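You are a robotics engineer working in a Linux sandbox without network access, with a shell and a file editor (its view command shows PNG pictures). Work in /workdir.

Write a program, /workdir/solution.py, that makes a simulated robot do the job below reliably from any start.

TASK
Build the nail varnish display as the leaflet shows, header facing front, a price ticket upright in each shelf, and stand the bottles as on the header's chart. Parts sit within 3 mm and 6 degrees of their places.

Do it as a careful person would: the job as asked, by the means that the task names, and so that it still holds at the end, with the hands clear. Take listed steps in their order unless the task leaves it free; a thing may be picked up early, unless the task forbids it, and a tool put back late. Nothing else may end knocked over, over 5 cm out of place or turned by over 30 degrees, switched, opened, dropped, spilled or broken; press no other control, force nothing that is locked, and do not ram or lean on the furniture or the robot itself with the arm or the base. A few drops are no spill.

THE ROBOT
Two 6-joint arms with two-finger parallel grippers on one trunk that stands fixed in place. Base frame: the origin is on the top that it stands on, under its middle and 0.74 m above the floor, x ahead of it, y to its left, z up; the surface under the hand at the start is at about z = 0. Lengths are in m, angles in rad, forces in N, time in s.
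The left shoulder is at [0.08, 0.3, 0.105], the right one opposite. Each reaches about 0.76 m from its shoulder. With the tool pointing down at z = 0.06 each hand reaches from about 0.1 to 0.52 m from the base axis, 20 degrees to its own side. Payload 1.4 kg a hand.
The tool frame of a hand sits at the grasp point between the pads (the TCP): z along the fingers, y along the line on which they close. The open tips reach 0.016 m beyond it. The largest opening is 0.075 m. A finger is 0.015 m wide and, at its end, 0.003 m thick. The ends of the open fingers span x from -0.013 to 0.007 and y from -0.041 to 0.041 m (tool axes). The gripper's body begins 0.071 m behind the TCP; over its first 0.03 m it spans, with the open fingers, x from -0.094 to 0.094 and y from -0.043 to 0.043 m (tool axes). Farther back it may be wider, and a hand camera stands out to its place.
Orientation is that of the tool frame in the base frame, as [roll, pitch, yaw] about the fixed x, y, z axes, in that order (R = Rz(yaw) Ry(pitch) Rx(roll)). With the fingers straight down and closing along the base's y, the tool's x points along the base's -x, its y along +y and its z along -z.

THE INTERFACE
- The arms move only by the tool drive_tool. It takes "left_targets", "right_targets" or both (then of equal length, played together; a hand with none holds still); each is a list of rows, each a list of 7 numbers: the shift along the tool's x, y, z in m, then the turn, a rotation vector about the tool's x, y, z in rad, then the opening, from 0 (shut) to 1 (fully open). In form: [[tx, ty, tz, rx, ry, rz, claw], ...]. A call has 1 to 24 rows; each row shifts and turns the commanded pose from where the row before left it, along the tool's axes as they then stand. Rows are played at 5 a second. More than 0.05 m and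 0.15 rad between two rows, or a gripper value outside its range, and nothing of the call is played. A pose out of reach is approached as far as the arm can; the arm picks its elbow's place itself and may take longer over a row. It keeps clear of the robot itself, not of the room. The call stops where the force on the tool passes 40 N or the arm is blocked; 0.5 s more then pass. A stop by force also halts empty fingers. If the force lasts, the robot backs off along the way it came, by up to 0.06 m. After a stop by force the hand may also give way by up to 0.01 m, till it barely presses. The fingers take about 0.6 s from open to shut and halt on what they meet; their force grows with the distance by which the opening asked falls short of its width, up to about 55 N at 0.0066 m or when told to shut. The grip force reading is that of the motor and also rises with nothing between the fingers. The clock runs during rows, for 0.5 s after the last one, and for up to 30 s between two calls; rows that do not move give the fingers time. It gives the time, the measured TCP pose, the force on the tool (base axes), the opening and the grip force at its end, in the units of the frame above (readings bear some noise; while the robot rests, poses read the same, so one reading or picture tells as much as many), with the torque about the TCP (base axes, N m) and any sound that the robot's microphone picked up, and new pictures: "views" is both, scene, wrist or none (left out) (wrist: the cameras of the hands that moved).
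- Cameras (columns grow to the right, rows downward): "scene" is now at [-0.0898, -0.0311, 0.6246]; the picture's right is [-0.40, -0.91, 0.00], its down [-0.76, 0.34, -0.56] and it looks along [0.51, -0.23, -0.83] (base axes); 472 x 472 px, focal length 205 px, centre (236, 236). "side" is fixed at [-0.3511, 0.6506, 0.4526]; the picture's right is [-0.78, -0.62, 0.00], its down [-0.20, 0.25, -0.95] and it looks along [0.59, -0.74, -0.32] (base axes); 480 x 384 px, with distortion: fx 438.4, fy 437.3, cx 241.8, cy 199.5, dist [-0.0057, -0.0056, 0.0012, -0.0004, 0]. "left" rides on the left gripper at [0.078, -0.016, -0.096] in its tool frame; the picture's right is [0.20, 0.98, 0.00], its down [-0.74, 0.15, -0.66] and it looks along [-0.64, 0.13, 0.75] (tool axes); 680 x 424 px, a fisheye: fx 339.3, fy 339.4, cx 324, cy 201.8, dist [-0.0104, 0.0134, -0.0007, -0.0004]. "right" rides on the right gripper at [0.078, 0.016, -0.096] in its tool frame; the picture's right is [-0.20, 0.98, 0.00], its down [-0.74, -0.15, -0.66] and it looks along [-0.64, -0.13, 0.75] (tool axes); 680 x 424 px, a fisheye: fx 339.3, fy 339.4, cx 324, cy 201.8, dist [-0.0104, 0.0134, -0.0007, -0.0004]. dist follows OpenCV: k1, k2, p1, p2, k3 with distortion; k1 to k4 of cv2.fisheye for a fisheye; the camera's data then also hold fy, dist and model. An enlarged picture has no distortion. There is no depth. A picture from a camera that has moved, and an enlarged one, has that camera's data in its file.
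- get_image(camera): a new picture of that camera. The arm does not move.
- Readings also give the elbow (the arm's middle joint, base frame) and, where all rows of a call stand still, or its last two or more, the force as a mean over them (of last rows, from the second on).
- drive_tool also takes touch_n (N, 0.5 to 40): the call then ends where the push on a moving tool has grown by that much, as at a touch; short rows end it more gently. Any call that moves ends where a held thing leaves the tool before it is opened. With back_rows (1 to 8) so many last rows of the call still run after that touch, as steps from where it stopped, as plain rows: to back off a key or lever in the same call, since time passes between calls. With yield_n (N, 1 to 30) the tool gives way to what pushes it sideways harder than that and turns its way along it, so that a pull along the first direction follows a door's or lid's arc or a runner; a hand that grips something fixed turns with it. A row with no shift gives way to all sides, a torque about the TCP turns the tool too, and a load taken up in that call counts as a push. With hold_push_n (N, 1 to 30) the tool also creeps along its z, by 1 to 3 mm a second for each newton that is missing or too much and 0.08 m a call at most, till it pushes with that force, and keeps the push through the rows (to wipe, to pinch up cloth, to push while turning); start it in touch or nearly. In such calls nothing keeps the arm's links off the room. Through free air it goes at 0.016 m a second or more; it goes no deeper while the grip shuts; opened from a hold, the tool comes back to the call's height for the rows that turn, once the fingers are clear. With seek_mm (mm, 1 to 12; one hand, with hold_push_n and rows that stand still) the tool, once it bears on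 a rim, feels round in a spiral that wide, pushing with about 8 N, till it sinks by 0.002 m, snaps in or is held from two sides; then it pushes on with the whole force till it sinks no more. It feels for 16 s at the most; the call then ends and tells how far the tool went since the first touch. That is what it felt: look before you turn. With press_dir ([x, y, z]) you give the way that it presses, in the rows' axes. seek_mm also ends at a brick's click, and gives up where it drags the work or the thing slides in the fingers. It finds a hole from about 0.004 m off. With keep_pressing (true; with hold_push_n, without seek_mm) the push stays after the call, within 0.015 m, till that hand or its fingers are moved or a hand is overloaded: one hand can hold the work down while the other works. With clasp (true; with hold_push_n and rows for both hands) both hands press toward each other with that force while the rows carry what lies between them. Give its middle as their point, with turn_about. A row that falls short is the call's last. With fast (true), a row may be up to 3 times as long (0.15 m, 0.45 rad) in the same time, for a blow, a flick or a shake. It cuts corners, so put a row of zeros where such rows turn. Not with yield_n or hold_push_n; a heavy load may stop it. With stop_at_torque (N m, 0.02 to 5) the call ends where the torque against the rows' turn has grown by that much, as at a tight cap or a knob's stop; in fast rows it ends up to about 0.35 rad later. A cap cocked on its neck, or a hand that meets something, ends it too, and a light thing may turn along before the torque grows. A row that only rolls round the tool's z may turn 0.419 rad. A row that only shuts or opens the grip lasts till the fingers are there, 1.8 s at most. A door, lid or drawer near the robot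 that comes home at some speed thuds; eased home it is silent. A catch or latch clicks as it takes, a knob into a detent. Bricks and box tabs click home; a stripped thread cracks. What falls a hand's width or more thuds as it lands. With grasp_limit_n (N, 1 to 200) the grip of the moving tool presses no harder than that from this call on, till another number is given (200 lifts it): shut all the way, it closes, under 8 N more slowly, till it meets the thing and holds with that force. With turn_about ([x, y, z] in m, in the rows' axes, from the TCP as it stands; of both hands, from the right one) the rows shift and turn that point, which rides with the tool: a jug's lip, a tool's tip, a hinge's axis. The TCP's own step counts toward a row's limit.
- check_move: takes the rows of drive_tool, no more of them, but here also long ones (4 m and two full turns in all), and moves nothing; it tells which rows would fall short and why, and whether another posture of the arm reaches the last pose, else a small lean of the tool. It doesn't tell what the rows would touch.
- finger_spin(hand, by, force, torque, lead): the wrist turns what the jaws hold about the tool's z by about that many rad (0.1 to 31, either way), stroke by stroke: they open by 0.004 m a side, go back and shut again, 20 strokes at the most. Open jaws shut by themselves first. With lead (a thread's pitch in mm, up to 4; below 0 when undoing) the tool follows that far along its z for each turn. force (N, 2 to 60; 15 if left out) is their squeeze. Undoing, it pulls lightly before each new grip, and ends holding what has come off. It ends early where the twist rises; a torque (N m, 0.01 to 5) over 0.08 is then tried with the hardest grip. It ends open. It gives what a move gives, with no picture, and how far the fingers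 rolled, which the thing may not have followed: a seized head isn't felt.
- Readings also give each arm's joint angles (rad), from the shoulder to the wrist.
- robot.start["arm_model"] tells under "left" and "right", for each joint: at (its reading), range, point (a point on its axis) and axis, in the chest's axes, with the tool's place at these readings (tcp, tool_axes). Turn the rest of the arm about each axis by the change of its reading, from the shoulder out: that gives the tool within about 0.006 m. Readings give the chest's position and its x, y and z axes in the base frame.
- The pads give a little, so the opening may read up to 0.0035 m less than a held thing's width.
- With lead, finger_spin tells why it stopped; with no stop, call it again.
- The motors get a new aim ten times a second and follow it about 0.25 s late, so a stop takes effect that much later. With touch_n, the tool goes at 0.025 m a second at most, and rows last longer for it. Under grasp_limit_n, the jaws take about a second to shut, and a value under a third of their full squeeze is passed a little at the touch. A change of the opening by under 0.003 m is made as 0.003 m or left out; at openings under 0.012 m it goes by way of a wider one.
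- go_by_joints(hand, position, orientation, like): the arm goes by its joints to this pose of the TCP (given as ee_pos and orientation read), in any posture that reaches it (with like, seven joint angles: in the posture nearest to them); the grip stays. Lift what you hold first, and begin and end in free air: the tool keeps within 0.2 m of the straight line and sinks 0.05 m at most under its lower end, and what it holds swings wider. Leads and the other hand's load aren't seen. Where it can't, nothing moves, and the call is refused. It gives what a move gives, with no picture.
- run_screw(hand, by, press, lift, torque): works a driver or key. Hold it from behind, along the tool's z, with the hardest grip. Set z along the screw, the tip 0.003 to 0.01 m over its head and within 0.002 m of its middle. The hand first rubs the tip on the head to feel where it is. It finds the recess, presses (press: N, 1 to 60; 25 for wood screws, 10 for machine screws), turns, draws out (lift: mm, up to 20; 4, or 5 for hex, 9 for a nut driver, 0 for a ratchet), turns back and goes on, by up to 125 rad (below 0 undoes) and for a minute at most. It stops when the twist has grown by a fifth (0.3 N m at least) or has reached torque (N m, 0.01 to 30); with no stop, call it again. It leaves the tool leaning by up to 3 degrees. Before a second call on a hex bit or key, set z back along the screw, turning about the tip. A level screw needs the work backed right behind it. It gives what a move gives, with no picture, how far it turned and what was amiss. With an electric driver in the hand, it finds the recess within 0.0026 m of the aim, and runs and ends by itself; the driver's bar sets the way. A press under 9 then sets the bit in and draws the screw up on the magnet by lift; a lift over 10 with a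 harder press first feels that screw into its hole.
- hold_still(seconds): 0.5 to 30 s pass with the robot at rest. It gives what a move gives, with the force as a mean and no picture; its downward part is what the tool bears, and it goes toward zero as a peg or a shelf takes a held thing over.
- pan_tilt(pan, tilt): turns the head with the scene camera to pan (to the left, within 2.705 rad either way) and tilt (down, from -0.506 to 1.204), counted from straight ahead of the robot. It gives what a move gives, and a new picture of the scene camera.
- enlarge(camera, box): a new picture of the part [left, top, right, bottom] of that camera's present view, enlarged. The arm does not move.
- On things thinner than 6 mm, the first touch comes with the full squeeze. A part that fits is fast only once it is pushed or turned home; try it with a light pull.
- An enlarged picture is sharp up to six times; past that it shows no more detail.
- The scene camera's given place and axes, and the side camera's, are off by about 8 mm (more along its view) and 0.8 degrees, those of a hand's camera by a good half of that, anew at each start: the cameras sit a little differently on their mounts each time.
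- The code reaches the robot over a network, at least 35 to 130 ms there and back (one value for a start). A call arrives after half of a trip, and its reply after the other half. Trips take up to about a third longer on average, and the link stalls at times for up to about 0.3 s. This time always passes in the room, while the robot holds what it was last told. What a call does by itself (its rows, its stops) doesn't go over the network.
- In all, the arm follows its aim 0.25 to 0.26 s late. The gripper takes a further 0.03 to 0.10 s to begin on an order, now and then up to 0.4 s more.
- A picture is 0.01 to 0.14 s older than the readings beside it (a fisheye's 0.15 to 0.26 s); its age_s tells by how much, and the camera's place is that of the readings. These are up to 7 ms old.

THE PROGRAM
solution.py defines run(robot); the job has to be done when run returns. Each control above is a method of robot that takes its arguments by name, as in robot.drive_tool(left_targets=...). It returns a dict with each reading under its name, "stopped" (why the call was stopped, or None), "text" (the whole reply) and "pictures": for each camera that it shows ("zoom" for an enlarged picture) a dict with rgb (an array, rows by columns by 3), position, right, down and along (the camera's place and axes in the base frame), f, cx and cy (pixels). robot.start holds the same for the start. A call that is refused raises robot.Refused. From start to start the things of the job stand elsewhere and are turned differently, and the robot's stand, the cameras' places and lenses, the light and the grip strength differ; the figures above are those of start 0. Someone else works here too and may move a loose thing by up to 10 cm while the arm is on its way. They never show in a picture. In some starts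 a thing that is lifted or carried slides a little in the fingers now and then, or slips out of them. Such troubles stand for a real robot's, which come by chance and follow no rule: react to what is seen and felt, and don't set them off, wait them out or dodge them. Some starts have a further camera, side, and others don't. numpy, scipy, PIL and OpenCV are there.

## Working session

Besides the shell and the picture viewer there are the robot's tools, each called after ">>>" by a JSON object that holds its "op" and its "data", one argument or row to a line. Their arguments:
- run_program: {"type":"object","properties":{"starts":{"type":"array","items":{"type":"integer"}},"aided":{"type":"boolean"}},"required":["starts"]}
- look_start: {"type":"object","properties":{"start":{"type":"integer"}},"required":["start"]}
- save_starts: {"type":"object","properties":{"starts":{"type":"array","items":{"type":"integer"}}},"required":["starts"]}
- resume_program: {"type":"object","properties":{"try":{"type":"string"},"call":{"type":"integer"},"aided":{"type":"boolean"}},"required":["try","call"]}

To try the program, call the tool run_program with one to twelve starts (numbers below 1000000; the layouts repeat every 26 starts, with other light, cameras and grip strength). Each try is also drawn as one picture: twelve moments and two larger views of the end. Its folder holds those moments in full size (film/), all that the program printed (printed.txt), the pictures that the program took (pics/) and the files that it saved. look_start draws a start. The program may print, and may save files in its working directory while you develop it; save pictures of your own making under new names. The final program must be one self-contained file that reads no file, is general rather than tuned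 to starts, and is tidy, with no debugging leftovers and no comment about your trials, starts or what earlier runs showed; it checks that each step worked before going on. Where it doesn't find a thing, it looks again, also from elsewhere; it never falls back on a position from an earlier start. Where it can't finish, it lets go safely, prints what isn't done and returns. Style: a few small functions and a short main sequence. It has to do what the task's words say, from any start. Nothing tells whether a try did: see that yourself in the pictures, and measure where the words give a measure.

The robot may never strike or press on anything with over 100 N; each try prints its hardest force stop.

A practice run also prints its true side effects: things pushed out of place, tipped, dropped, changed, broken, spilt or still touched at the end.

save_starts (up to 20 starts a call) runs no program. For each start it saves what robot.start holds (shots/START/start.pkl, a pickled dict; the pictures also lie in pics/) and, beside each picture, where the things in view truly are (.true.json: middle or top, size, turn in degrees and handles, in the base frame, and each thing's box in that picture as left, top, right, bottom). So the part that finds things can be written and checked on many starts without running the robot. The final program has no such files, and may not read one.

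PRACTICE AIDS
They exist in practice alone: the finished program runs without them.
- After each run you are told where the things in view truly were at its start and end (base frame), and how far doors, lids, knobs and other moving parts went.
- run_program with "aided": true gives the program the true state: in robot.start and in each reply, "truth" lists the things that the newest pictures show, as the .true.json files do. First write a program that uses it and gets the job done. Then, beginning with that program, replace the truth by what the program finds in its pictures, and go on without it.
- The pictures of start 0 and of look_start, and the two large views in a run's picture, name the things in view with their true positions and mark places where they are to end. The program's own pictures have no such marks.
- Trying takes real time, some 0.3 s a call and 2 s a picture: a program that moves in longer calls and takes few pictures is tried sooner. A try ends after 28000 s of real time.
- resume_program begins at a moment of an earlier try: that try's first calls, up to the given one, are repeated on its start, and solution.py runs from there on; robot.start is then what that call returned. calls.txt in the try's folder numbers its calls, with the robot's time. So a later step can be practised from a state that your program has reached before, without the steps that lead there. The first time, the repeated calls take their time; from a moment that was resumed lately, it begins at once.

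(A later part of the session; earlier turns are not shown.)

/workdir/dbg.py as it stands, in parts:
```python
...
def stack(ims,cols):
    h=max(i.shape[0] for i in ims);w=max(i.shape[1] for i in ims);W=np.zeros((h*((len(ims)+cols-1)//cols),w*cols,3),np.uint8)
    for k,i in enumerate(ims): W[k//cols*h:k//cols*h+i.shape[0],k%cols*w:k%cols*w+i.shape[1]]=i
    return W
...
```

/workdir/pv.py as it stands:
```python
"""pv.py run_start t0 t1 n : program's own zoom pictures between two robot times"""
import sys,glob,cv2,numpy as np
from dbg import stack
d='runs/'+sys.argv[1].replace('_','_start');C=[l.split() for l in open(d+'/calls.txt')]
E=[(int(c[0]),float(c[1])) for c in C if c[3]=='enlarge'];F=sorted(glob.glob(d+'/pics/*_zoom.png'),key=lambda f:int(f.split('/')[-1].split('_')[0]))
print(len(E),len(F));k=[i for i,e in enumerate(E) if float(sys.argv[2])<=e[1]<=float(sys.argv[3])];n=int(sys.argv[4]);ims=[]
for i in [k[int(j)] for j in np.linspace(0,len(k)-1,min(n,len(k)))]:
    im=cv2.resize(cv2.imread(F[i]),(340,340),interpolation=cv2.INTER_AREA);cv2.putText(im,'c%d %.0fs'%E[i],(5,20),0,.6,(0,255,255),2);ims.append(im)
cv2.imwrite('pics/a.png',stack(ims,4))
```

View /workdir/pics/a.png

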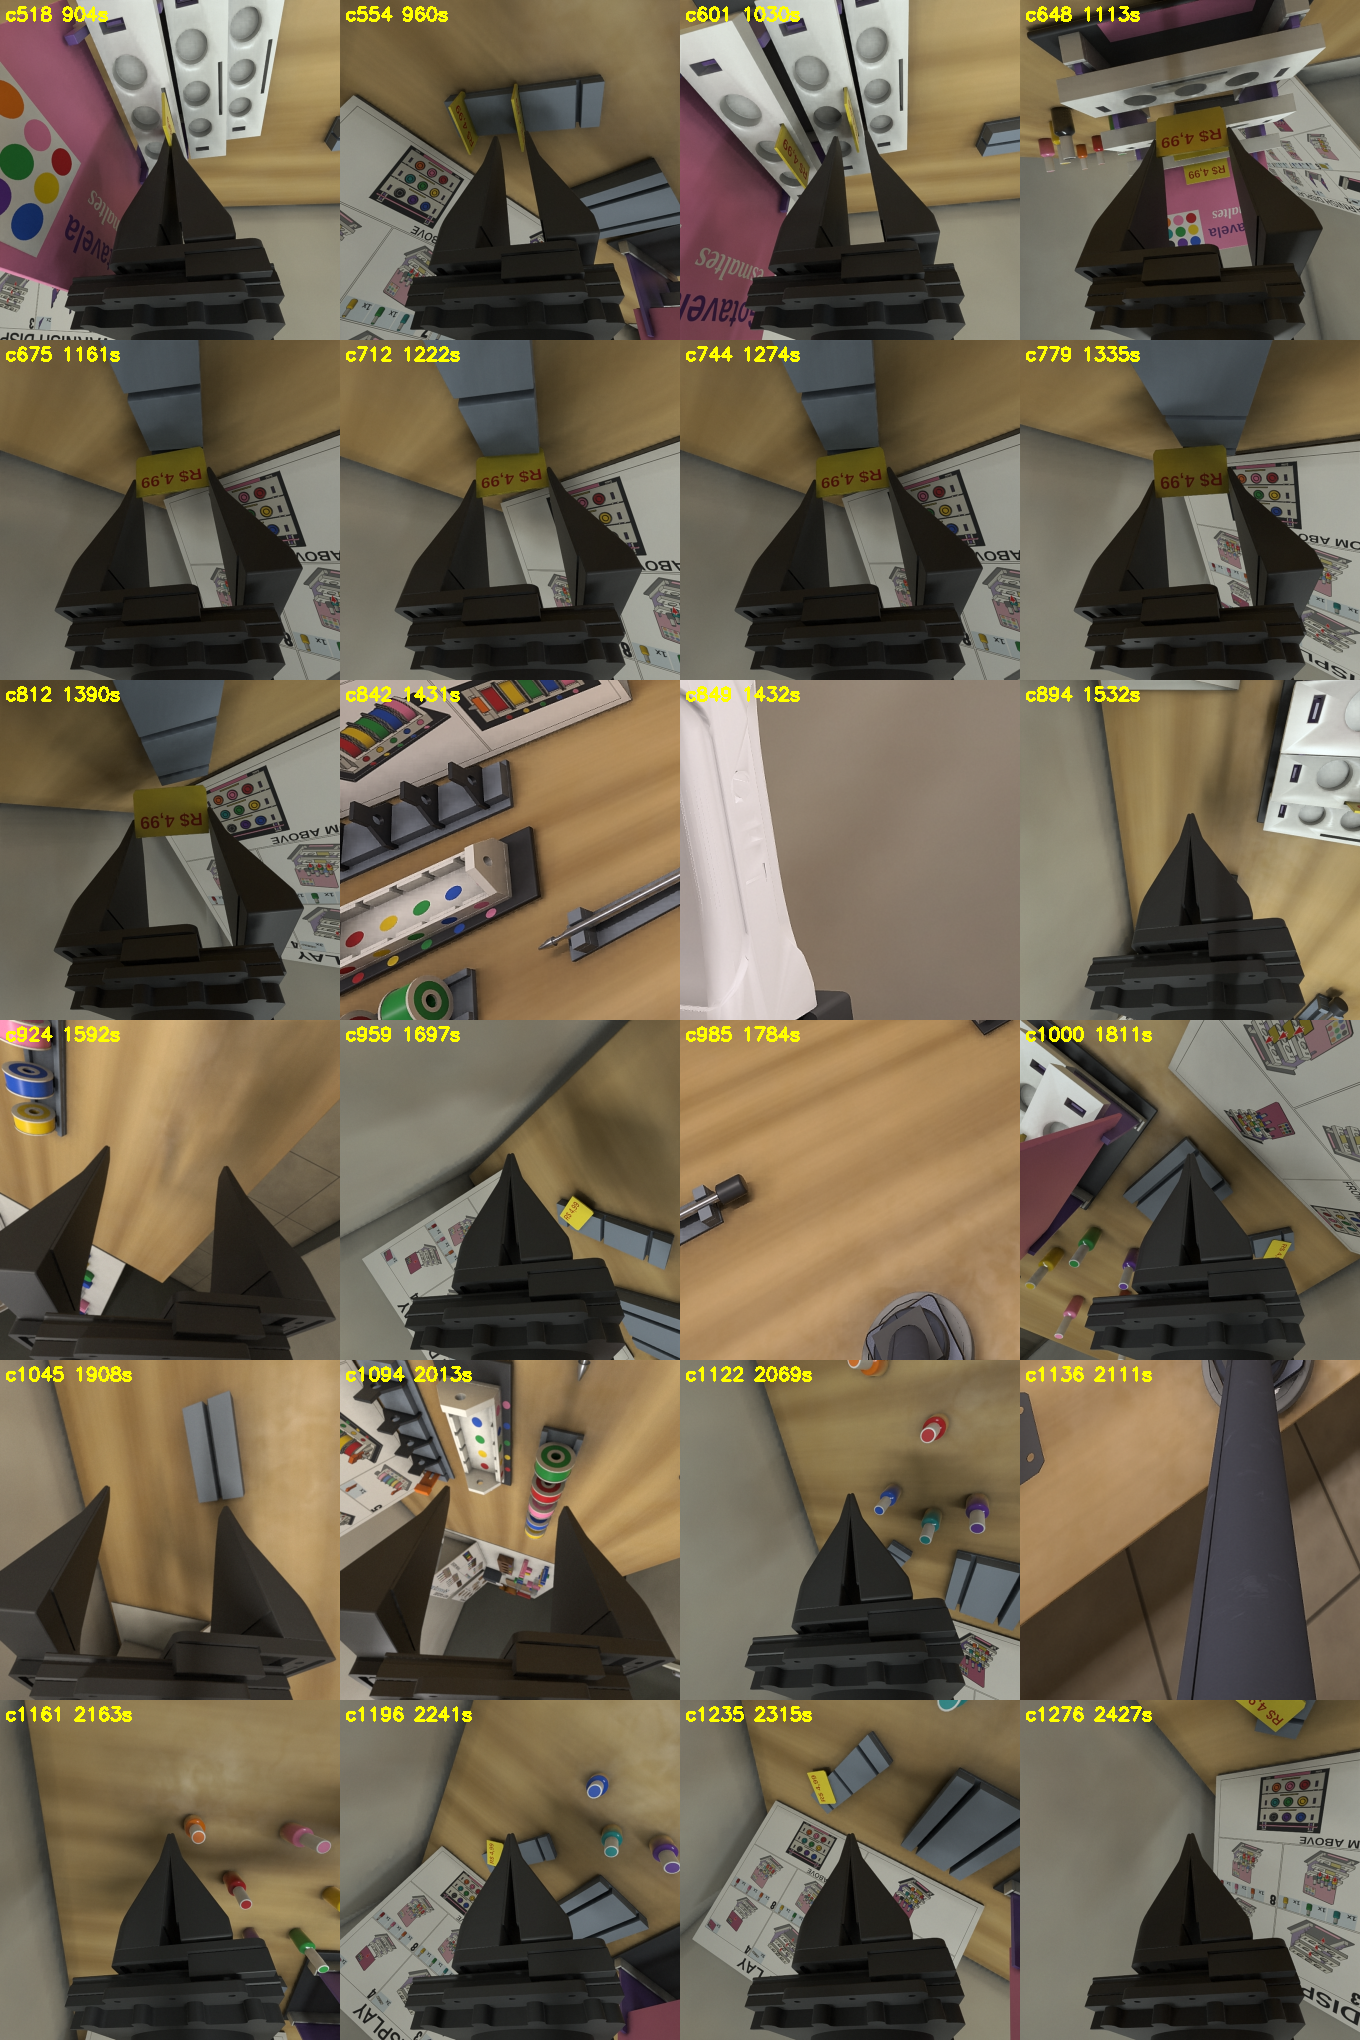

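```bash
cd /workdir && python3 pv.py 058_516 1035 1165 16; cp pics/a.png pics/b.png; python3 pv.py 058_516 1330 1431 12; sed -n 608,670p runs/058_start516/calls.txt | awk '{printf "%s %s %s | ", $1,$2,$4}'
```

```text
263 263
263 263
608 1040.8 drive_tool | 609 1041.0 check_move | 610 1046.4 drive_tool | 611 1046.5 enlarge | 612 1046.9 check_move | 613 1050.1 drive_tool | 614 1050.2 check_move | 615 1053.0 drive_tool | 616 1053.2 check_move | 617 1055.8 drive_tool | 618 1055.9 check_move | 619 1059.5 drive_tool | 620 1059.6 check_move | 621 1062.6 drive_tool | 622 1062.8 check_move | 623 1065.8 drive_tool | 624 1065.9 enlarge | 625 1066.6 check_move | 626 1069.8 drive_tool | 627 1070.0 check_move | 628 1075.4 drive_tool | 629 1075.5 enlarge | 630 1076.3 check_move | 631 1081.1 drive_tool | 632 1081.2 check_move | 633 1086.0 drive_tool | 634 1086.1 check_move | 635 1090.8 drive_tool | 636 1090.9 enlarge | 637 1091.6 check_move | 638 1093.2 drive_tool | 639 1093.3 check_move | 640 1098.8 drive_tool | 641 1098.9 check_move | 642 1102.3 drive_tool | 643 1102.4 enlarge | 644 1103.1 check_move | 645 1107.3 drive_tool | 646 1107.4 check_move | 647 1112.8 drive_tool | 648 1113.0 enlarge | 649 1113.6 enlarge | 650 1114.9 check_move | 651 1119.3 drive_tool | 652 1119.4 check_move | 653 1124.8 drive_tool | 654 1124.9 enlarge | 655 1125.3 enlarge | 656 1125.9 check_move | 657 1129.9 drive_tool | 658 1130.0 enlarge | 659 1130.5 check_move | 660 1135.5 drive_tool | 661 1135.6 check_move | 662 1140.4 drive_tool | 663 1140.5 check_move | 664 1145.3 drive_tool | 665 1145.5 enlarge | 666 1145.9 check_move | 667 1147.3 drive_tool | 668 1147.5 check_move | 669 1152.9 drive_tool | 670 1153.0 enlarge | 
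```

View /workdir/pics/b.png

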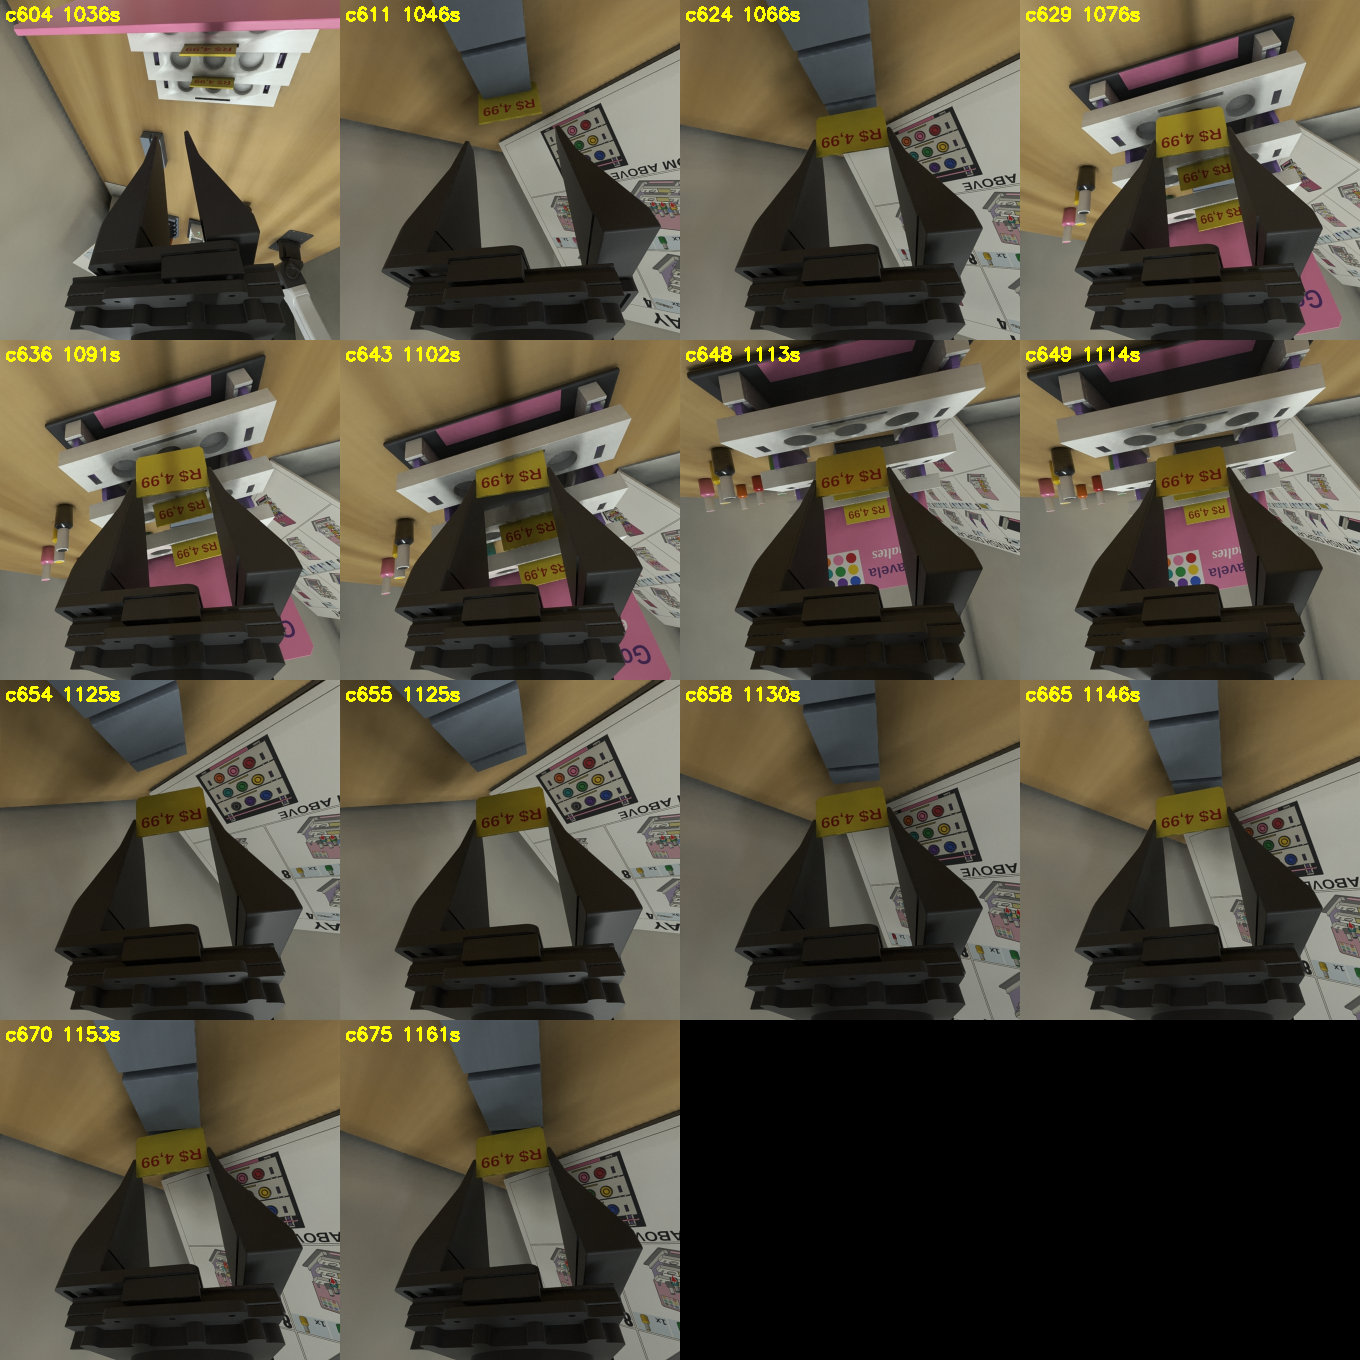

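View /workdir/pics/a.png

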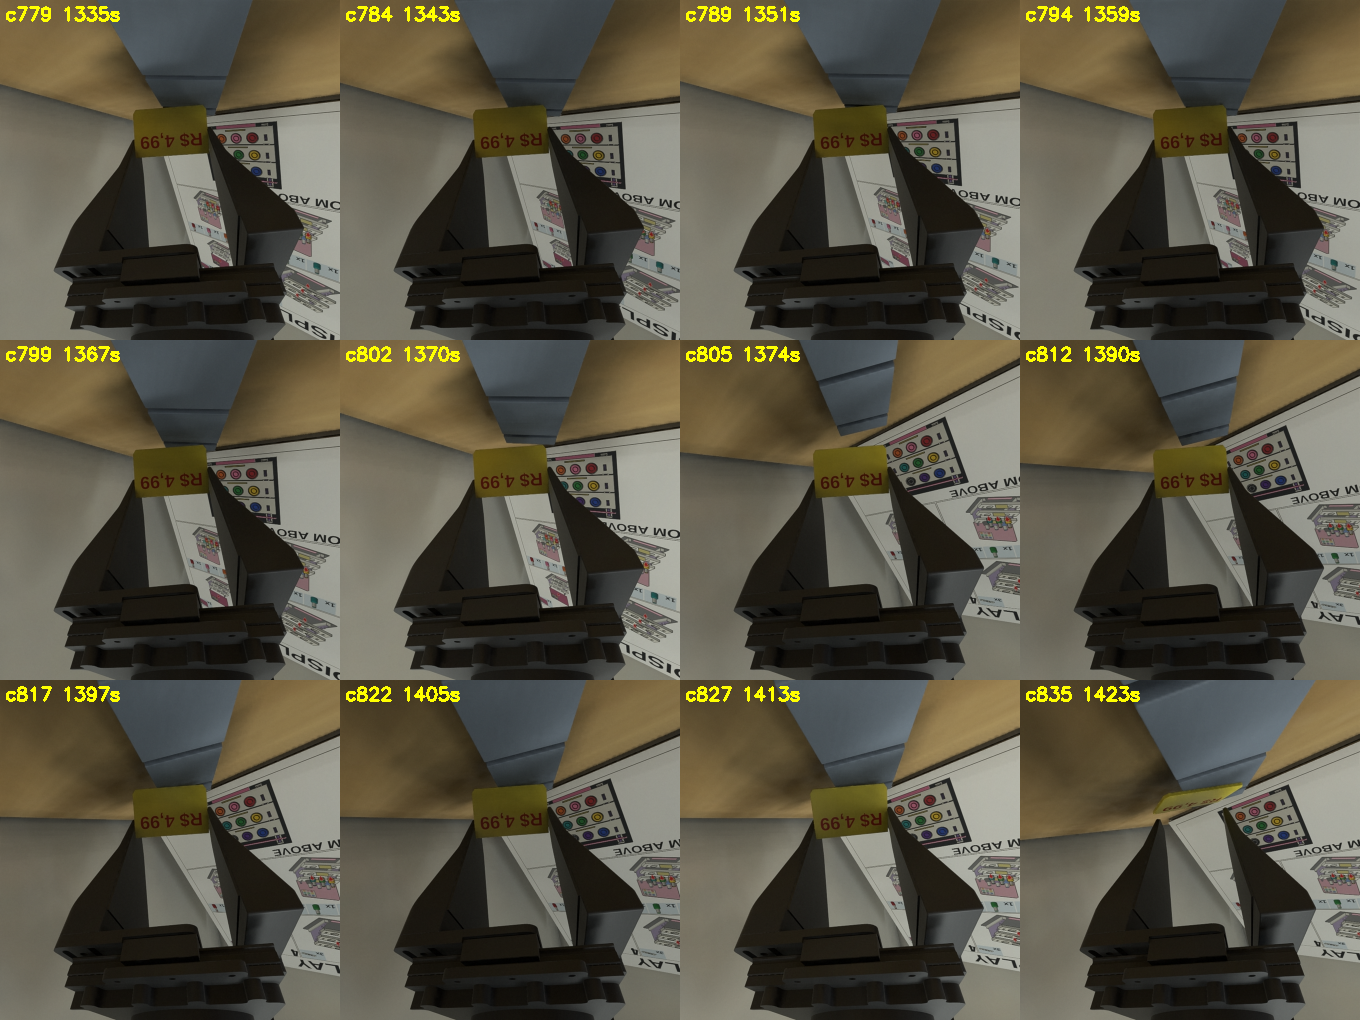

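```bash
cd /workdir && cat src/3_vision.py src/4_arm.py
```

```text
# ---------------------------------------------------------------- vision

TINTS = {'pink': (300, 368, .1, .75), 'purple': (240, 312, .2, 1), 'yellow': (42, 70, .5, 1), 'white': (0, 360, 0, .3),
         'any': (0, 360, 0, 1)}


def balanced(image):
    """Takes the camera's colour cast out, going by the whitest pixels. Overexposed ones stay as they are."""
    pixels = image[::6, ::6].reshape(-1, 3)
    pixels = pixels[pixels.max(1) < 253]
    white = np.median(pixels[pixels.min(1) >= np.percentile(pixels.min(1), 97)], 0) + 1
    cast = np.clip(white / white.mean(), .87, 1.13)
    return image / (1 + (cast - 1) * np.clip((255 - image.max(2, keepdims=True)) / 30, 0, 1))


class View:
    """A pinhole picture with its camera's pose, and the balls of the robot that may hide things in it."""

    def __init__(self, image, pose, lens, balls):
        self.image = balanced(cv2.GaussianBlur(image.astype(np.float32), (0, 0), .7))
        self.pose, self.focal, self.centre, self.balls = pose, lens[0, 0], lens[:2, 2], balls
        self.size, self.maps = np.array(image.shape[1::-1]), {}

    @property
    def eye(self):
        return self.pose[:3, 3]

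    def pixels(self, points):
        local = (points - self.eye) @ self.pose[:3, :3]
        return self.focal * local[..., :2] / np.maximum(local[..., 2:], 1e-4) + self.centre

    def shows(self, points):
        pixels = self.pixels(points)
        return ((pixels > 3) & (pixels < self.size - 4)).all(-1)

    def sees(self, points, boxes):
        seen = self.shows(points)
        seen[seen] = (~behind_boxes(self.eye, points[seen], boxes, .7 * MM)
                      & ~behind_balls(self.eye, points[seen], self.balls, 1.5 * MM))
        return seen

    def colours(self, pixels):
        spots = pixels.reshape(len(pixels), -1, 2).astype(np.float32)
        found = cv2.remap(self.image, spots, None, cv2.INTER_LINEAR, borderMode=cv2.BORDER_REPLICATE)
        return found.reshape(pixels.shape[:-1] + (3,))

    def look_up(self, table, pixels, shrink=1, layer=0):
        x, y = (np.clip((pixels[..., k] + .5) / shrink, 0, table.shape[2 - k] - 1).astype(int) for k in (0, 1))
        return table[layer, y, x]

    def tinted(self, tint, points):
        """Whether the picture has this tint at, or right beside, the points."""
        if tint not in self.maps:
            hue, saturation, value = cv2.split(cv2.cvtColor(self.image, cv2.COLOR_RGB2HSV))
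            low, high, pale, deep = TINTS[tint]
            mask = ((hue - low) % 360 <= high - low) & (saturation >= pale) & (saturation <= deep) & (value > 25)
            self.maps[tint] = np.pad(ndimage.maximum_filter(mask, 5)[1:-1, 1:-1], 1)[None]
        return self.look_up(self.maps[tint], self.pixels(points))

    def edginess(self, shrink):
        """For eight directions, how strong an edge runs that way at each pixel of the shrunken picture."""
        if shrink not in self.maps:
            small = cv2.resize(self.image, None, fx=1 / shrink, fy=1 / shrink, interpolation=cv2.INTER_AREA)
            dx, dy = cv2.Sobel(small, -1, 1, 0) / 8, cv2.Sobel(small, -1, 0, 1) / 8
            xx, xy, yy = (dx * dx).sum(-1), (dx * dy).sum(-1), (dy * dy).sum(-1)
            strength, layers = np.sqrt(xx + yy), []
            for sin, cos in ((np.sin(a), np.cos(a)) for a in np.arange(8) * np.pi / 8):
                share = (xx * sin ** 2 - 2 * xy * sin * cos + yy * cos ** 2) / (xx + yy + 1e-6)
                layer = cv2.GaussianBlur(share ** 3 * strength / (strength + 8), (0, 0), 1)
                layers.append(np.pad(layer[1:-1, 1:-1], 1))
            self.maps[shrink] = np.array(layers, np.float32)
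        return self.maps[shrink]


def facing(view, kind, poses):
    """Bottles are turned about their axis to face the camera; other parts stay as they are."""
    if kind != 'bottle':
        return poses
    eye = inv(poses) @ np.r_[view.eye, 1]
    return poses @ frame(turn=Z * np.arctan2(eye[..., :1], -eye[..., 1:2]))


def seen_edges(view, shape, pose, boxes):
    """Points and directions, in the part's axes, of the edges in view, and their share of those facing the camera."""
    points, along, face, other_face, rounding = np.split(shape.edges, [3, 6, 9, 12], 1)
    eye = apply(inv(pose), view.eye)
    sight = unit(eye - points)
    a, b = (face * sight).sum(1), (other_face * sight).sum(1)
    outward = unit(np.cross(along, sight))
    outward *= np.sign((outward * (face + other_face)).sum(1))[:, None]
    points = points + rounding * (np.where((a * b < 0)[:, None], outward, unit(face + other_face)) - face - other_face)
    turned_to = (np.maximum(a, b) > .05) & ((a == b) | ~behind_boxes(eye, points, shape.boxes, -.4 * MM))
    seen = np.flatnonzero(turned_to)[view.sees(apply(pose, points[turned_to]), boxes)]
    return points[seen], along[seen], len(seen) / max(1, turned_to.sum())


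def edge_scores(view, points, along, poses, step, faces=None):
    """How well edges lie on the picture's edges at each pose, with a tolerance of about half a step."""
    depth = max((poses[:, :3, 3].mean(0) - view.eye) @ view.pose[:3, 2], distance(poses, view.pose).mean() / 2)
    shrink = int(np.clip(round(.6 * step * view.focal / depth), 1, 8))
    scores = []
    for some in np.array_split(poses, len(poses) // 2000 + 1):
        pixels = view.pixels(apply(some, points))
        run = view.pixels(apply(some, points + along * MM)) - pixels
        layer = np.round(np.arctan2(run[..., 1], run[..., 0]) * 8 / np.pi).astype(int) % 8
        found = view.look_up(view.edginess(shrink), pixels, shrink, layer)
        if faces is not None:
            sight = (inv(some) @ np.r_[view.eye, 1])[:, None, :3] - points
            found = found * (np.maximum((sight * faces[:, :3]).sum(-1), (sight * faces[:, 3:]).sum(-1)) > 0)
        scores.append(found.mean(1))
    return np.concatenate(scores)


def edge_offsets(view, pixels, normals, reach):
    """Places and weights of the picture's edges along each normal."""
    steps = np.arange(-reach - 2, reach + 3)
    sideways = np.array([-1.5, 0, 1.5])[:, None] * (normals[:, ::-1] * [-1, 1])[:, None, None]
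    patch = view.colours(pixels[:, None, None] + steps[:, None, None] * normals[:, None, None] + sideways)
    slope = np.linalg.norm((patch[:, 2:] - patch[:, :-2]).mean(2), axis=-1) / 2
    askew = np.linalg.norm(patch[:, 2:-2, 2] - patch[:, 2:-2, 0], axis=-1) / 3
    a, b, c = slope[:, :-2], slope[:, 1:-1], slope[:, 2:]
    peak = (b > a) & (b >= c) & (b > 1)
    weights = peak * b / (b + 2.5) * b ** 2 / (b ** 2 + 6 * askew ** 2 + 1e-6)
    return steps[2:-2] + peak * .5 * (a - c) / np.minimum(a - 2 * b + c, -1e-6), weights


class Fit:
    """A part's pose pulled from a start onto the picture's edges, and toward a guess that has the given covariance.

    It tells how well the edges match, what share of them is seen, and whether the part would be in plain view.
    Its merit also counts how many edges it accounts for.
    """

    def __init__(self, view, kind, start, guess, covariance, boxes):
        self.pose, self.quality, self.merit, self.seen, self.plain, shape = start, 0, 0, 0, False, SHAPES[kind]
        points, along, share = seen_edges(view, shape, start, boxes)
        if len(points) < 12:
            return
        prior, rows = 4 * np.linalg.inv(covariance), np.arange(len(points))
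        for width in (3, 2, 1.5, 1, 1):
            world = apply(self.pose, points)
            pixels = view.pixels(world)
            normals = unit(view.pixels(apply(self.pose, points + along * 1e-4)) - pixels)[:, ::-1] * [1, -1]
            places, weights = edge_offsets(view, pixels, normals, int(2.5 * width) + 2)
            local = (world - view.eye) @ view.pose[:3, :3]
            pull = view.focal / local[:, 2:] * np.c_[normals, -(normals * local[:, :2]).sum(1) / local[:, 2]]
            pull = pull @ view.pose[:3, :3].T @ self.pose[:3, :3]
            jacobian, drift, step = np.c_[pull, np.cross(points, pull)], offset(guess, self.pose), np.zeros(6)
            for _ in range(4):
                match = weights * np.exp(-.5 * ((places - (jacobian @ step)[:, None]) / width) ** 2)
                best = match.argmax(1)
                weighted = jacobian.T * match[rows, best] / width ** 2
                step = np.linalg.solve(weighted @ jacobian + prior, weighted @ places[rows, best] - prior @ drift)
            self.pose = self.pose @ twist(step)
        spots, broad = apply(self.pose, shape.tinted), breadth(view.eye, kind, start) > .3
        tinted = view.tinted(shape.tint, spots[view.sees(spots, boxes)])
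        right_tint = min(1, (tinted.sum() + 2) / ((.85 if broad else .5) * len(tinted) + 2))
        self.quality = match[rows, best].mean() / shape.crisp * right_tint
        self.seen, self.merit = share, self.quality * len(points) ** .4
        self.plain = share > .5 and broad and local[:, 2].mean() / view.focal < 1.15 * MM
        self.covariance = 4 * np.linalg.inv(weighted @ jacobian + prior)


def best_apart(poses, scores, count, apart):
    """The best poses, none of which lies like a better one."""
    marks = np.c_[poses[:, :3, 3], poses[:, :3, 0] * 40 * MM]
    scores, chosen = scores.copy(), []
    while len(chosen) < count and scores.max() > 0:
        chosen.append(scores.argmax())
        scores[np.linalg.norm(marks - marks[chosen[-1]], axis=1) < apart] = 0
    return poses[chosen]


def track(view, kind, guess, covariance, boxes):
    """The best fit among poses that are drawn ever more closely round the guess."""
    turned_back = inv(facing(view, kind, guess)) @ guess
    guess, covariance = guess @ inv(turned_back), restated(covariance, turned_back)
    points, along, _ = seen_edges(view, SHAPES[kind], guess, boxes)
    starts = [guess]
    if len(points) >= 12:
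        thin, root = len(points) // 120 + 1, np.linalg.cholesky(covariance)
        step = np.sqrt(np.trace(covariance[:3, :3]) + np.trace(covariance[3:, 3:]) * (points ** 2).sum(1).mean()) / 4
        draws = np.zeros((30, 6))
        for scale in .4 ** np.arange(1 + max(0, np.log(step / MM) / np.log(2.5))):
            draws = np.repeat(draws, int(30 + 120 * scale * min(1, step / (8 * MM))), 0)
            draws += scale * RANDOM.normal(size=draws.shape) @ root.T
            scores = edge_scores(view, points[::thin], along[::thin], guess @ twist(draws), step * scale)
            draws = draws[np.argsort(-scores)[:30]]
        starts += list(best_apart(guess @ twist(draws), np.arange(30., 0, -1), 4, MM))
    fits = [Fit(view, kind, start, guess, covariance, boxes) for start in starts]
    drifts = [offset(guess, fit.pose) for fit in fits]
    scores = [fit.quality - .004 * drift @ np.linalg.solve(covariance, drift) for fit, drift in zip(fits, drifts)]
    best = fits[np.argmax(scores)]
    best.pose = best.pose @ turned_back
    return best


def spread(shifts, turns):
    """A covariance from deviations in mm and degrees."""
    return np.diag(np.r_[np.multiply(shifts, MM), np.multiply(turns, DEG)] ** 2)


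def resting_spread(kind):
    leans = {'side': (1, 2), 'header': (2, 1), 'ticket': (3, 1)}.get(kind, (.7, .7))
    return spread((4, 4, 2), (*leans, .01 if kind == 'bottle' else 2))


def breadth(eye, kind, poses):
    """How large a part looks from the eye, as a share of its largest face: little where it is seen edge-on."""
    size = np.ptp(SHAPES[kind].edges[:, :3], axis=0)
    return abs(unit((inv(poses) @ np.r_[eye, 1])[..., :3] - Z * size[2] / 2)) @ (size.min() / size)


def detect(view, kind, boxes, places):
    """Fits, best first, of parts of one kind that rest at any of the places, turned any way."""
    shape, poses = SHAPES[kind], []
    places = places + Z * rest_height(kind)
    places = places[box_distance(places, boxes) > 8 * MM]
    for yaw in [0] if kind == 'bottle' else np.arange(0, 360, 4) * DEG:
        turned = apply(frame(turn=Z * yaw), shape.tinted)
        left = places[view.tinted(shape.tint, places + turned[0])]
        left = left[view.tinted(shape.tint, left[:, None] + turned).mean(1) > .8]
        poses.append(frame(left, Z * yaw))
    poses = np.concatenate(poses)
    for count, step, keep in ((25, 6 * MM, 3000), (200, 3 * MM, 1000)):
        if not len(poses):
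            return []
        poses = facing(view, kind, poses)
        edges = shape.edges[::len(shape.edges) // count + 1]
        scores = edge_scores(view, edges[:, :3], edges[:, 3:6], poses, step, edges[:, 6:12])
        scores *= breadth(view.eye, kind, poses) ** .15
        best = np.argsort(-scores)[:keep]
        poses, scores = poses[best], scores[best]
    fits = []
    for pose in best_apart(poses, scores, 6 + 3 * COUNTS[kind], 9 * MM):
        hidden_by = np.vstack([boxes, placed(shape.holder, pose)])
        fits.append(track(view, kind, pose, resting_spread(kind) / 4, hidden_by))
    return sorted(fits, key=lambda fit: -fit.quality * breadth(view.eye, kind, fit.pose) ** .15)


# ---------------------------------------------------------------- the arms

UPPER_ARM, FOREARM, WRIST, ELBOW_KINK = .264, .2522, .074, .2403
WRIST_TO_TCP = np.array([.044, 0, .1663])
JOINT_RANGE = np.array([(-2.5, 2.5), (-1.536, 2.059), (ELBOW_KINK + .1, 3.054),
                        (-1.536, 1.536), (-1.536, 1.536), (-2.059, 2.059)])
PARKED = np.array([0, -27, 70, 15, 0, 0]) * DEG
FRICTION = np.array([.25, -.7, .9, -.65, .7, .55]) * DEG  # dead band of each joint, signed to shake against each other
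SWING = np.outer([1.4, 1.4, 1.4, 1, .6, .2, -.1, -.4, -.4, -.4], np.eye(6)[0]) * DEG  # takes up the first joint's play
STIFFNESS = np.array([8, 8, 8, 2, 1, 1])  # of the joints, relative to each other
WIDEST, LENS, MOST_ROWS = 75 * MM, np.array([.078, 0, -.096]), 24


def link_poses(joints):
    """Upper arm, forearm, wrist and tool, from a point on the turning axis at shoulder height."""
    q = np.moveaxis(np.asarray(joints), -1, 0)[..., None]
    upper = frame(turn=Z * q[0]) @ frame(X * .02, Y * q[1])
    fore = upper @ frame(Z * UPPER_ARM, Y * (q[2] - ELBOW_KINK))
    wrist = fore @ frame(Z * FOREARM, Y * (q[3] + ELBOW_KINK))
    return upper, fore, wrist, wrist @ frame(Z * WRIST, -X * q[4]) @ frame(turn=Z * q[5]) @ frame(WRIST_TO_TCP)


def joints_for(tool):
    """The inverse of link_poses; a pose out of reach gives a straight elbow."""
    axes = tool[..., :3, :3]
    x, y, z = np.moveaxis(tool[..., :3, 3] - axes @ WRIST_TO_TCP, -1, 0)
    swing = np.arctan2(y, x)
    cos, sin = np.cos(swing)[..., None], np.sin(swing)[..., None]
    ahead, left, up = np.moveaxis(axes, -2, 0)
    out, side = cos * ahead + sin * left, cos * left - sin * ahead
    pitch = np.arctan2(out[..., 2], up[..., 2]) % (2 * np.pi)
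    across = np.cos(pitch)[..., None] * out - np.sin(pitch)[..., None] * up
    r, h = np.hypot(x, y) - .02 - WRIST * np.sin(pitch), z - WRIST * np.cos(pitch)
    bend = np.arccos(np.clip((r * r + h * h - UPPER_ARM ** 2 - FOREARM ** 2) / (2 * UPPER_ARM * FOREARM), -1, 1))
    shoulder = np.arctan2(r, h) - np.arctan2(FOREARM * np.sin(bend), UPPER_ARM + FOREARM * np.cos(bend))
    return np.stack([swing, shoulder, bend + ELBOW_KINK, pitch - shoulder - bend - ELBOW_KINK,
                     np.arcsin(np.clip(side[..., 2], -1, 1)), np.arctan2(-across[..., 1], across[..., 0])], -1)


def row_of_balls(a, b, radius):
    count = int(np.linalg.norm(np.subtract(b, a)) / max(1.4 * radius, 4)) + 2
    return np.c_[np.linspace(a, b, count), np.full(count, radius)] * MM


def hand_balls(side):
    """The gripper's body, its motor and the camera on its stalk."""
    body = [row_of_balls((x, -29, -76), (x, 29, -76), 15) for x in (-82, -60, -44, -26, -7)]
    motor = [row_of_balls((-44, 0, -110), (-44, 0, -175), 31), row_of_balls((-85, -8, -102), (-85, 8, -102), 16)]
    camera = [row_of_balls((-15, 0, -125), (70, side * 15, -114), 8), np.array([89, side * 18, -110, 19]) * MM]
    return np.vstack(body + motor + camera)


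FINGER_ROWS = ((14.5, -4, 1.5), (9, -9, 2), (2, -16, 2.5), (-6, -23, 3.2), (-15, -31, 4.8), (-26, -40, 7),
               (-38, -52, 10), (-52, -75, 13), (-61, -9, 17))
FINGER_BALLS = np.vstack([row_of_balls((7 - r, way * r, z), (back, way * r, z), r)
                          for z, back, r in FINGER_ROWS for way in (-1, 1)])
ARM_BALLS = (row_of_balls((0, 0, -60), (0, 0, 0), 50), row_of_balls((0, 0, 50), (0, 0, 264), 40),
             row_of_balls((-45, 0, 30), (0, 0, 252), 42), row_of_balls((-55, 0, 74), (55, 0, 74), 33))
STAND_BALLS, INNER_BALLS = len(ARM_BALLS[0]) + 1, sum(map(len, ARM_BALLS))
MAST = boxes_of([(-45, 45, -45, 45, 0, 30), (-200, 25, -35, 35, 0, 700)])
# The robot keeps these balls on its hand away from its mast, its stands' plates and its upper arm.
GUARD_BALLS = np.array([(-22, 0, -18, 51), (-40, 0, -78, 70), (90, 0, -110, 22)]) * MM
GUARDED = np.vstack([MAST, boxes_of([(-103, 103, y - 115, y + 115, 0, 56) for y in (-300, 300)])])
GUARDED_ARM = np.vstack([row_of_balls((-20, 0, -10), (-20, 0, 0), 75), row_of_balls((0, 0, 50), (0, 0, 264), 44)])


def pose_of(reply, hand):
    return frame(reply[hand + '_ee_pos'], Rotation.from_euler('xyz', reply[hand + '_orientation']).as_rotvec())


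class Arm:
    """One arm. Its joints and tool pose are the true ones, as far as the calibration knows them.

    The errors are six numbers each for its stand, its camera's mount, its joints, and the joints' passing play.
    The bias is the shift and turn that make up for how the tool trails its aim.
    """

    def __init__(self, robot, name, errors):
        self.robot, self.name, self.errors, self.hand = robot, name, errors, hand_balls(1 if name == 'right' else -1)
        points = np.array(robot.start['arm_model'][name]['point'])
        self.shoulder = frame(np.r_[points[0, :2], points[1, 2]] + robot.start['chest position'])
        self.opening, self.load, self.hold, self.bias, self.calibrated = WIDEST, None, None, np.zeros(6), False
        self.read(robot.start)
        self.aim, self.adrift, self.pinch = self.reading, False, None

    def read(self, reply):
        self.reading = pose_of(reply, self.name)
        self.gap, self.force = reply[self.name + '_finger_gap'], np.array(reply[self.name + '_force'])
        if self.load:
            self.load.pose = self.tool @ self.hold

    @property
    def stand(self):
        return self.shoulder @ twist(self.errors[:6])

    @property
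    def misreading(self):
        return self.errors[12:18] + self.errors[18:]

    @property
    def joints(self):
        return joints_for(inv(self.shoulder) @ self.reading) + self.misreading

    @property
    def aimed(self):
        return joints_for(nudged(inv(self.shoulder) @ self.aim, -self.bias)) + self.misreading

    @property
    def tool(self):
        return self.tool_at(self.joints)

    def tool_at(self, joints):
        return self.stand @ link_poses(joints)[3]

    def solve(self, tools):
        return joints_for(inv(self.stand) @ tools)

    def solve_leaning(self, tools, pivots, most):
        """Joints for the tool poses; where the wrist needs it, the hand tips outward about the pivots, up to most."""
        axes = unit(np.cross(pivots - self.stand[:3, 3], Z))
        joints = np.array([self.solve(frame(pivots, axes * lean) @ frame(-pivots) @ tools)
                           for lean in np.linspace(0, most, 5)])
        return np.take_along_axis(joints, np.minimum(self.leeway(joints), 4 * DEG).argmax(0)[None, ..., None], 0)[0]

    def leeway(self, joints):
        """How far, in rad, the joints are from their stops, a straight elbow, and a wrist over the shoulder."""
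        read = joints - self.misreading
        slopes = np.sin(np.cumsum(read[..., 1:4], -1) - [0, ELBOW_KINK, 0])
        straight = np.maximum(np.minimum(joints, read)[..., 2] - ELBOW_KINK, 0) ** 2 / 2 - DEG
        room = np.minimum(read - JOINT_RANGE[:, 0], JOINT_RANGE[:, 1] - read).min(-1)
        return np.minimum(np.minimum(room, straight), 4 * slopes @ [UPPER_ARM, FOREARM, WRIST])

    def guard_room(self, joints):
        """How far the hand is from where the robot would stop it for coming too near to itself."""
        upper, *_, tool = link_poses(joints - self.misreading)
        centres = apply(self.shoulder @ nudged(tool, self.bias), GUARD_BALLS[:, :3])
        other = np.diag([1, -1, 1, 1]) @ self.shoulder @ link_poses(PARKED)[0]
        ways = [apply(inv(link), centres)[..., None, :] - GUARDED_ARM[:, :3] for link in (self.shoulder @ upper, other)]
        to_arms = [(np.linalg.norm(way, axis=-1) - GUARDED_ARM[:, 3]).min(-1) for way in ways]
        return (np.min([*to_arms, box_distance(centres, GUARDED)], 0) - GUARD_BALLS[:, 3]).min(-1)

    def balls(self, joints, gap, laden=False):
        """Centres and radii of balls that cover the stand, the arm, the hand, the load if asked, and the fingers."""
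        links = [self.stand @ pose for pose in link_poses(joints)]
        tool = links[-1]
        stand = np.broadcast_to(self.stand, tool.shape)
        parts = [*zip([stand] + links, ARM_BALLS + (self.hand,)), (tool, FINGER_BALLS)]
        if laden and self.load:
            parts.insert(-1, (tool @ self.hold, SHAPES[self.load.kind].balls))
        centres = [apply(pose, balls[:, :3]) for pose, balls in parts]
        centres[-1] += np.sign(FINGER_BALLS[:, 1:2]) * (np.asarray(gap)[..., None] / 2 * tool[..., :3, 1])[..., None, :]
        return np.concatenate(centres, -2), np.concatenate([balls[:, 3] for _, balls in parts])

    def true_camera(self, given):
        """The true pose of a hand camera's picture, from the pose that came with it."""
        lens = frame(apply(inv(self.reading), given[:3, 3]))
        return self.tool @ lens @ twist(self.errors[6:12]) @ inv(lens) @ inv(self.reading) @ given

    def rows_to(self, aims):
        """The rows toward these poses, with long steps divided, and the pose after each of them."""
        steps = [self.aim]
        for aim in aims:
            step = offset(steps[-1], aim)
            for left in range(int(max(np.linalg.norm(step[:3]) / .048, np.linalg.norm(step[3:]) / .145)) + 1, 0, -1):
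                steps.append(steps[-1] @ twist(offset(steps[-1], aim) / left))
        opening = float(np.clip(self.opening / WIDEST, 0, 1))
        return [[*map(float, offset(a, b)), opening] for a, b in zip(steps, steps[1:])], steps[1:]

    def play(self, path, **options):
        """Sends a row for each set of joints, the shortest call first. A few rows that fall short are left out."""
        asked = joints_for(nudged(link_poses(np.array(path) - self.misreading)[3], self.bias))
        aims, left_out = list(self.shoulder @ link_poses(np.clip(asked, *JOINT_RANGE.T))[3]), 0
        while aims:
            rows, aims = self.rows_to(aims)
            count = (len(rows) - 1) % MOST_ROWS + 1
            targets = {self.name + '_targets': rows[:count]}
            short = re.search(r'fall short: rows? (\d+)', self.robot.check_move(**targets)['text'])
            if short:
                left_out += 1
                if left_out > 12 or int(short[1]) == len(aims):
                    raise Trouble(f'the {self.name} arm cannot go there')
                del aims[int(short[1]) - 1]
                continue
            reply = self.robot.drive_tool(**targets, **options)
            self.read(reply)
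            self.aim, aims = self.reading if reply['stopped'] else aims[count - 1], aims[count:]
            if reply['stopped']:
                raise Trouble(f'{self.name} arm: {reply["stopped"]}')
            self.adrift |= 'out of reach' in reply['text']
            if self.adrift and self.guard_room(self.joints) > 3 * MM:
                self.take_aim(reply)

    def take_aim(self, reply):
        """After a row has fallen short, the commanded pose is unknown; this sets it to where the tool is."""
        with suppress(self.robot.Refused):
            self.read(self.robot.go_by_joints(hand=self.name, position=list(reply[self.name + '_ee_pos']),
                                              orientation=list(reply[self.name + '_orientation'])))
            self.aim, self.adrift = pose_of(reply, self.name), False

    def glide(self, path, shake=1.):
        """Follows a path. A shake takes the friction out of the joints; it fades at the end and rests between calls."""
        sizes = np.broadcast_to(shake, len(path))
        sizes = np.r_[sizes[0] / 2, sizes[1:], sizes[-1] * np.array([.85, .7, .55, .4] if sizes[-1] else []), 0, 0]
        sizes[::-MOST_ROWS] = 0
        path = np.array([*path] + [path[-1]] * (len(sizes) - len(path)))
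        shaken = path + (2.7 * sizes * (-1) ** np.arange(len(path)))[:, None] * FRICTION
        self.play(np.where(self.guard_room(shaken)[:, None] > 0, shaken, path))

    def line(self, step, *poses, swing=0):
        """Joints along straight ways from the tool through these poses; the arm may swing in sideways to the first."""
        legs = []
        for start, end in zip((self.tool, *poses), poses):
            move = offset(start, end)
            count = int(np.hypot(np.linalg.norm(move[:3]), .2 * np.linalg.norm(move[3:])) / step) + 1
            legs.append(self.solve(start @ twist(np.linspace(0, 1, count + 1)[1:, None] * move)))
        return np.vstack(legs[:1] + [legs[0][-1] + swing * SWING] * abs(swing) + legs[1:])

    def give(self):
        """How the joints yield to a push on the load from below, for each metre that the load is raised by it."""
        heights = (self.tool_at(self.joints + 1e-4 * np.eye(7, 6)) @ self.hold)[:, 2, 3]
        slopes = (heights[:6] - heights[6]) / 1e-4
        return slopes / STIFFNESS / (slopes ** 2 / STIFFNESS).sum()

    def settle(self, goal, tolerance, swing=0):
        """Glides to a tool pose nearby, in free air, and learns the bias that brings the tool exactly there."""
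        for gain in (.8, .5, .35):
            self.glide(self.line(4.5 * MM, *[goal] * 4, swing=swing))
            miss, limits = offset(self.tool, goal), np.repeat([12 * MM, 2 * DEG], 3)
            size = np.linalg.norm(miss[:3]) + .05 * np.linalg.norm(miss[3:])
            miss = (miss.reshape(2, 3) @ self.tool[:3, :3].T).ravel()
            self.bias = np.clip(self.bias + gain * min(1, size / (2 * MM)) * miss, -limits, limits)
            if size < tolerance:
                break

    def holds(self, width):
        return self.gap > max(width / 4, width - 5 * MM)

    def grip(self, opening, force=200):
        self.opening = opening
        self.play([self.aimed] * (3 if force > 55 else 7), grasp_limit_n=force)
```

```bash
cd /workdir && python3 - <<'E'
from rep import *
d='runs/058_start516'
C=[l.split() for l in open(d+'/calls.txt')];E=[c for c in C if c[3] in('enlarge','get_image')]
F=sorted([f for f in glob.glob(d+'/pics/*.png') if '/000_' not in f],key=lambda f:int(f.split('/')[-1].split('_')[0]))
M={int(e[0]):f for e,f in zip(E,F)}
ims=[cv2.resize(cv2.imread(M[n])[150:400,210:460],(500,500),interpolation=cv2.INTER_CUBIC) for n in (624,629,636,643,648,654)]
cv2.imwrite('pics/a.png',stack(ims,3))
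E
grep -l "MOVE ticket.*w50" runs/04[5-9]*/log.txt runs/05*/log.txt
```

```text
runs/045_start256/log.txt
runs/048_start248/log.txt
runs/049_start334/log.txt
```

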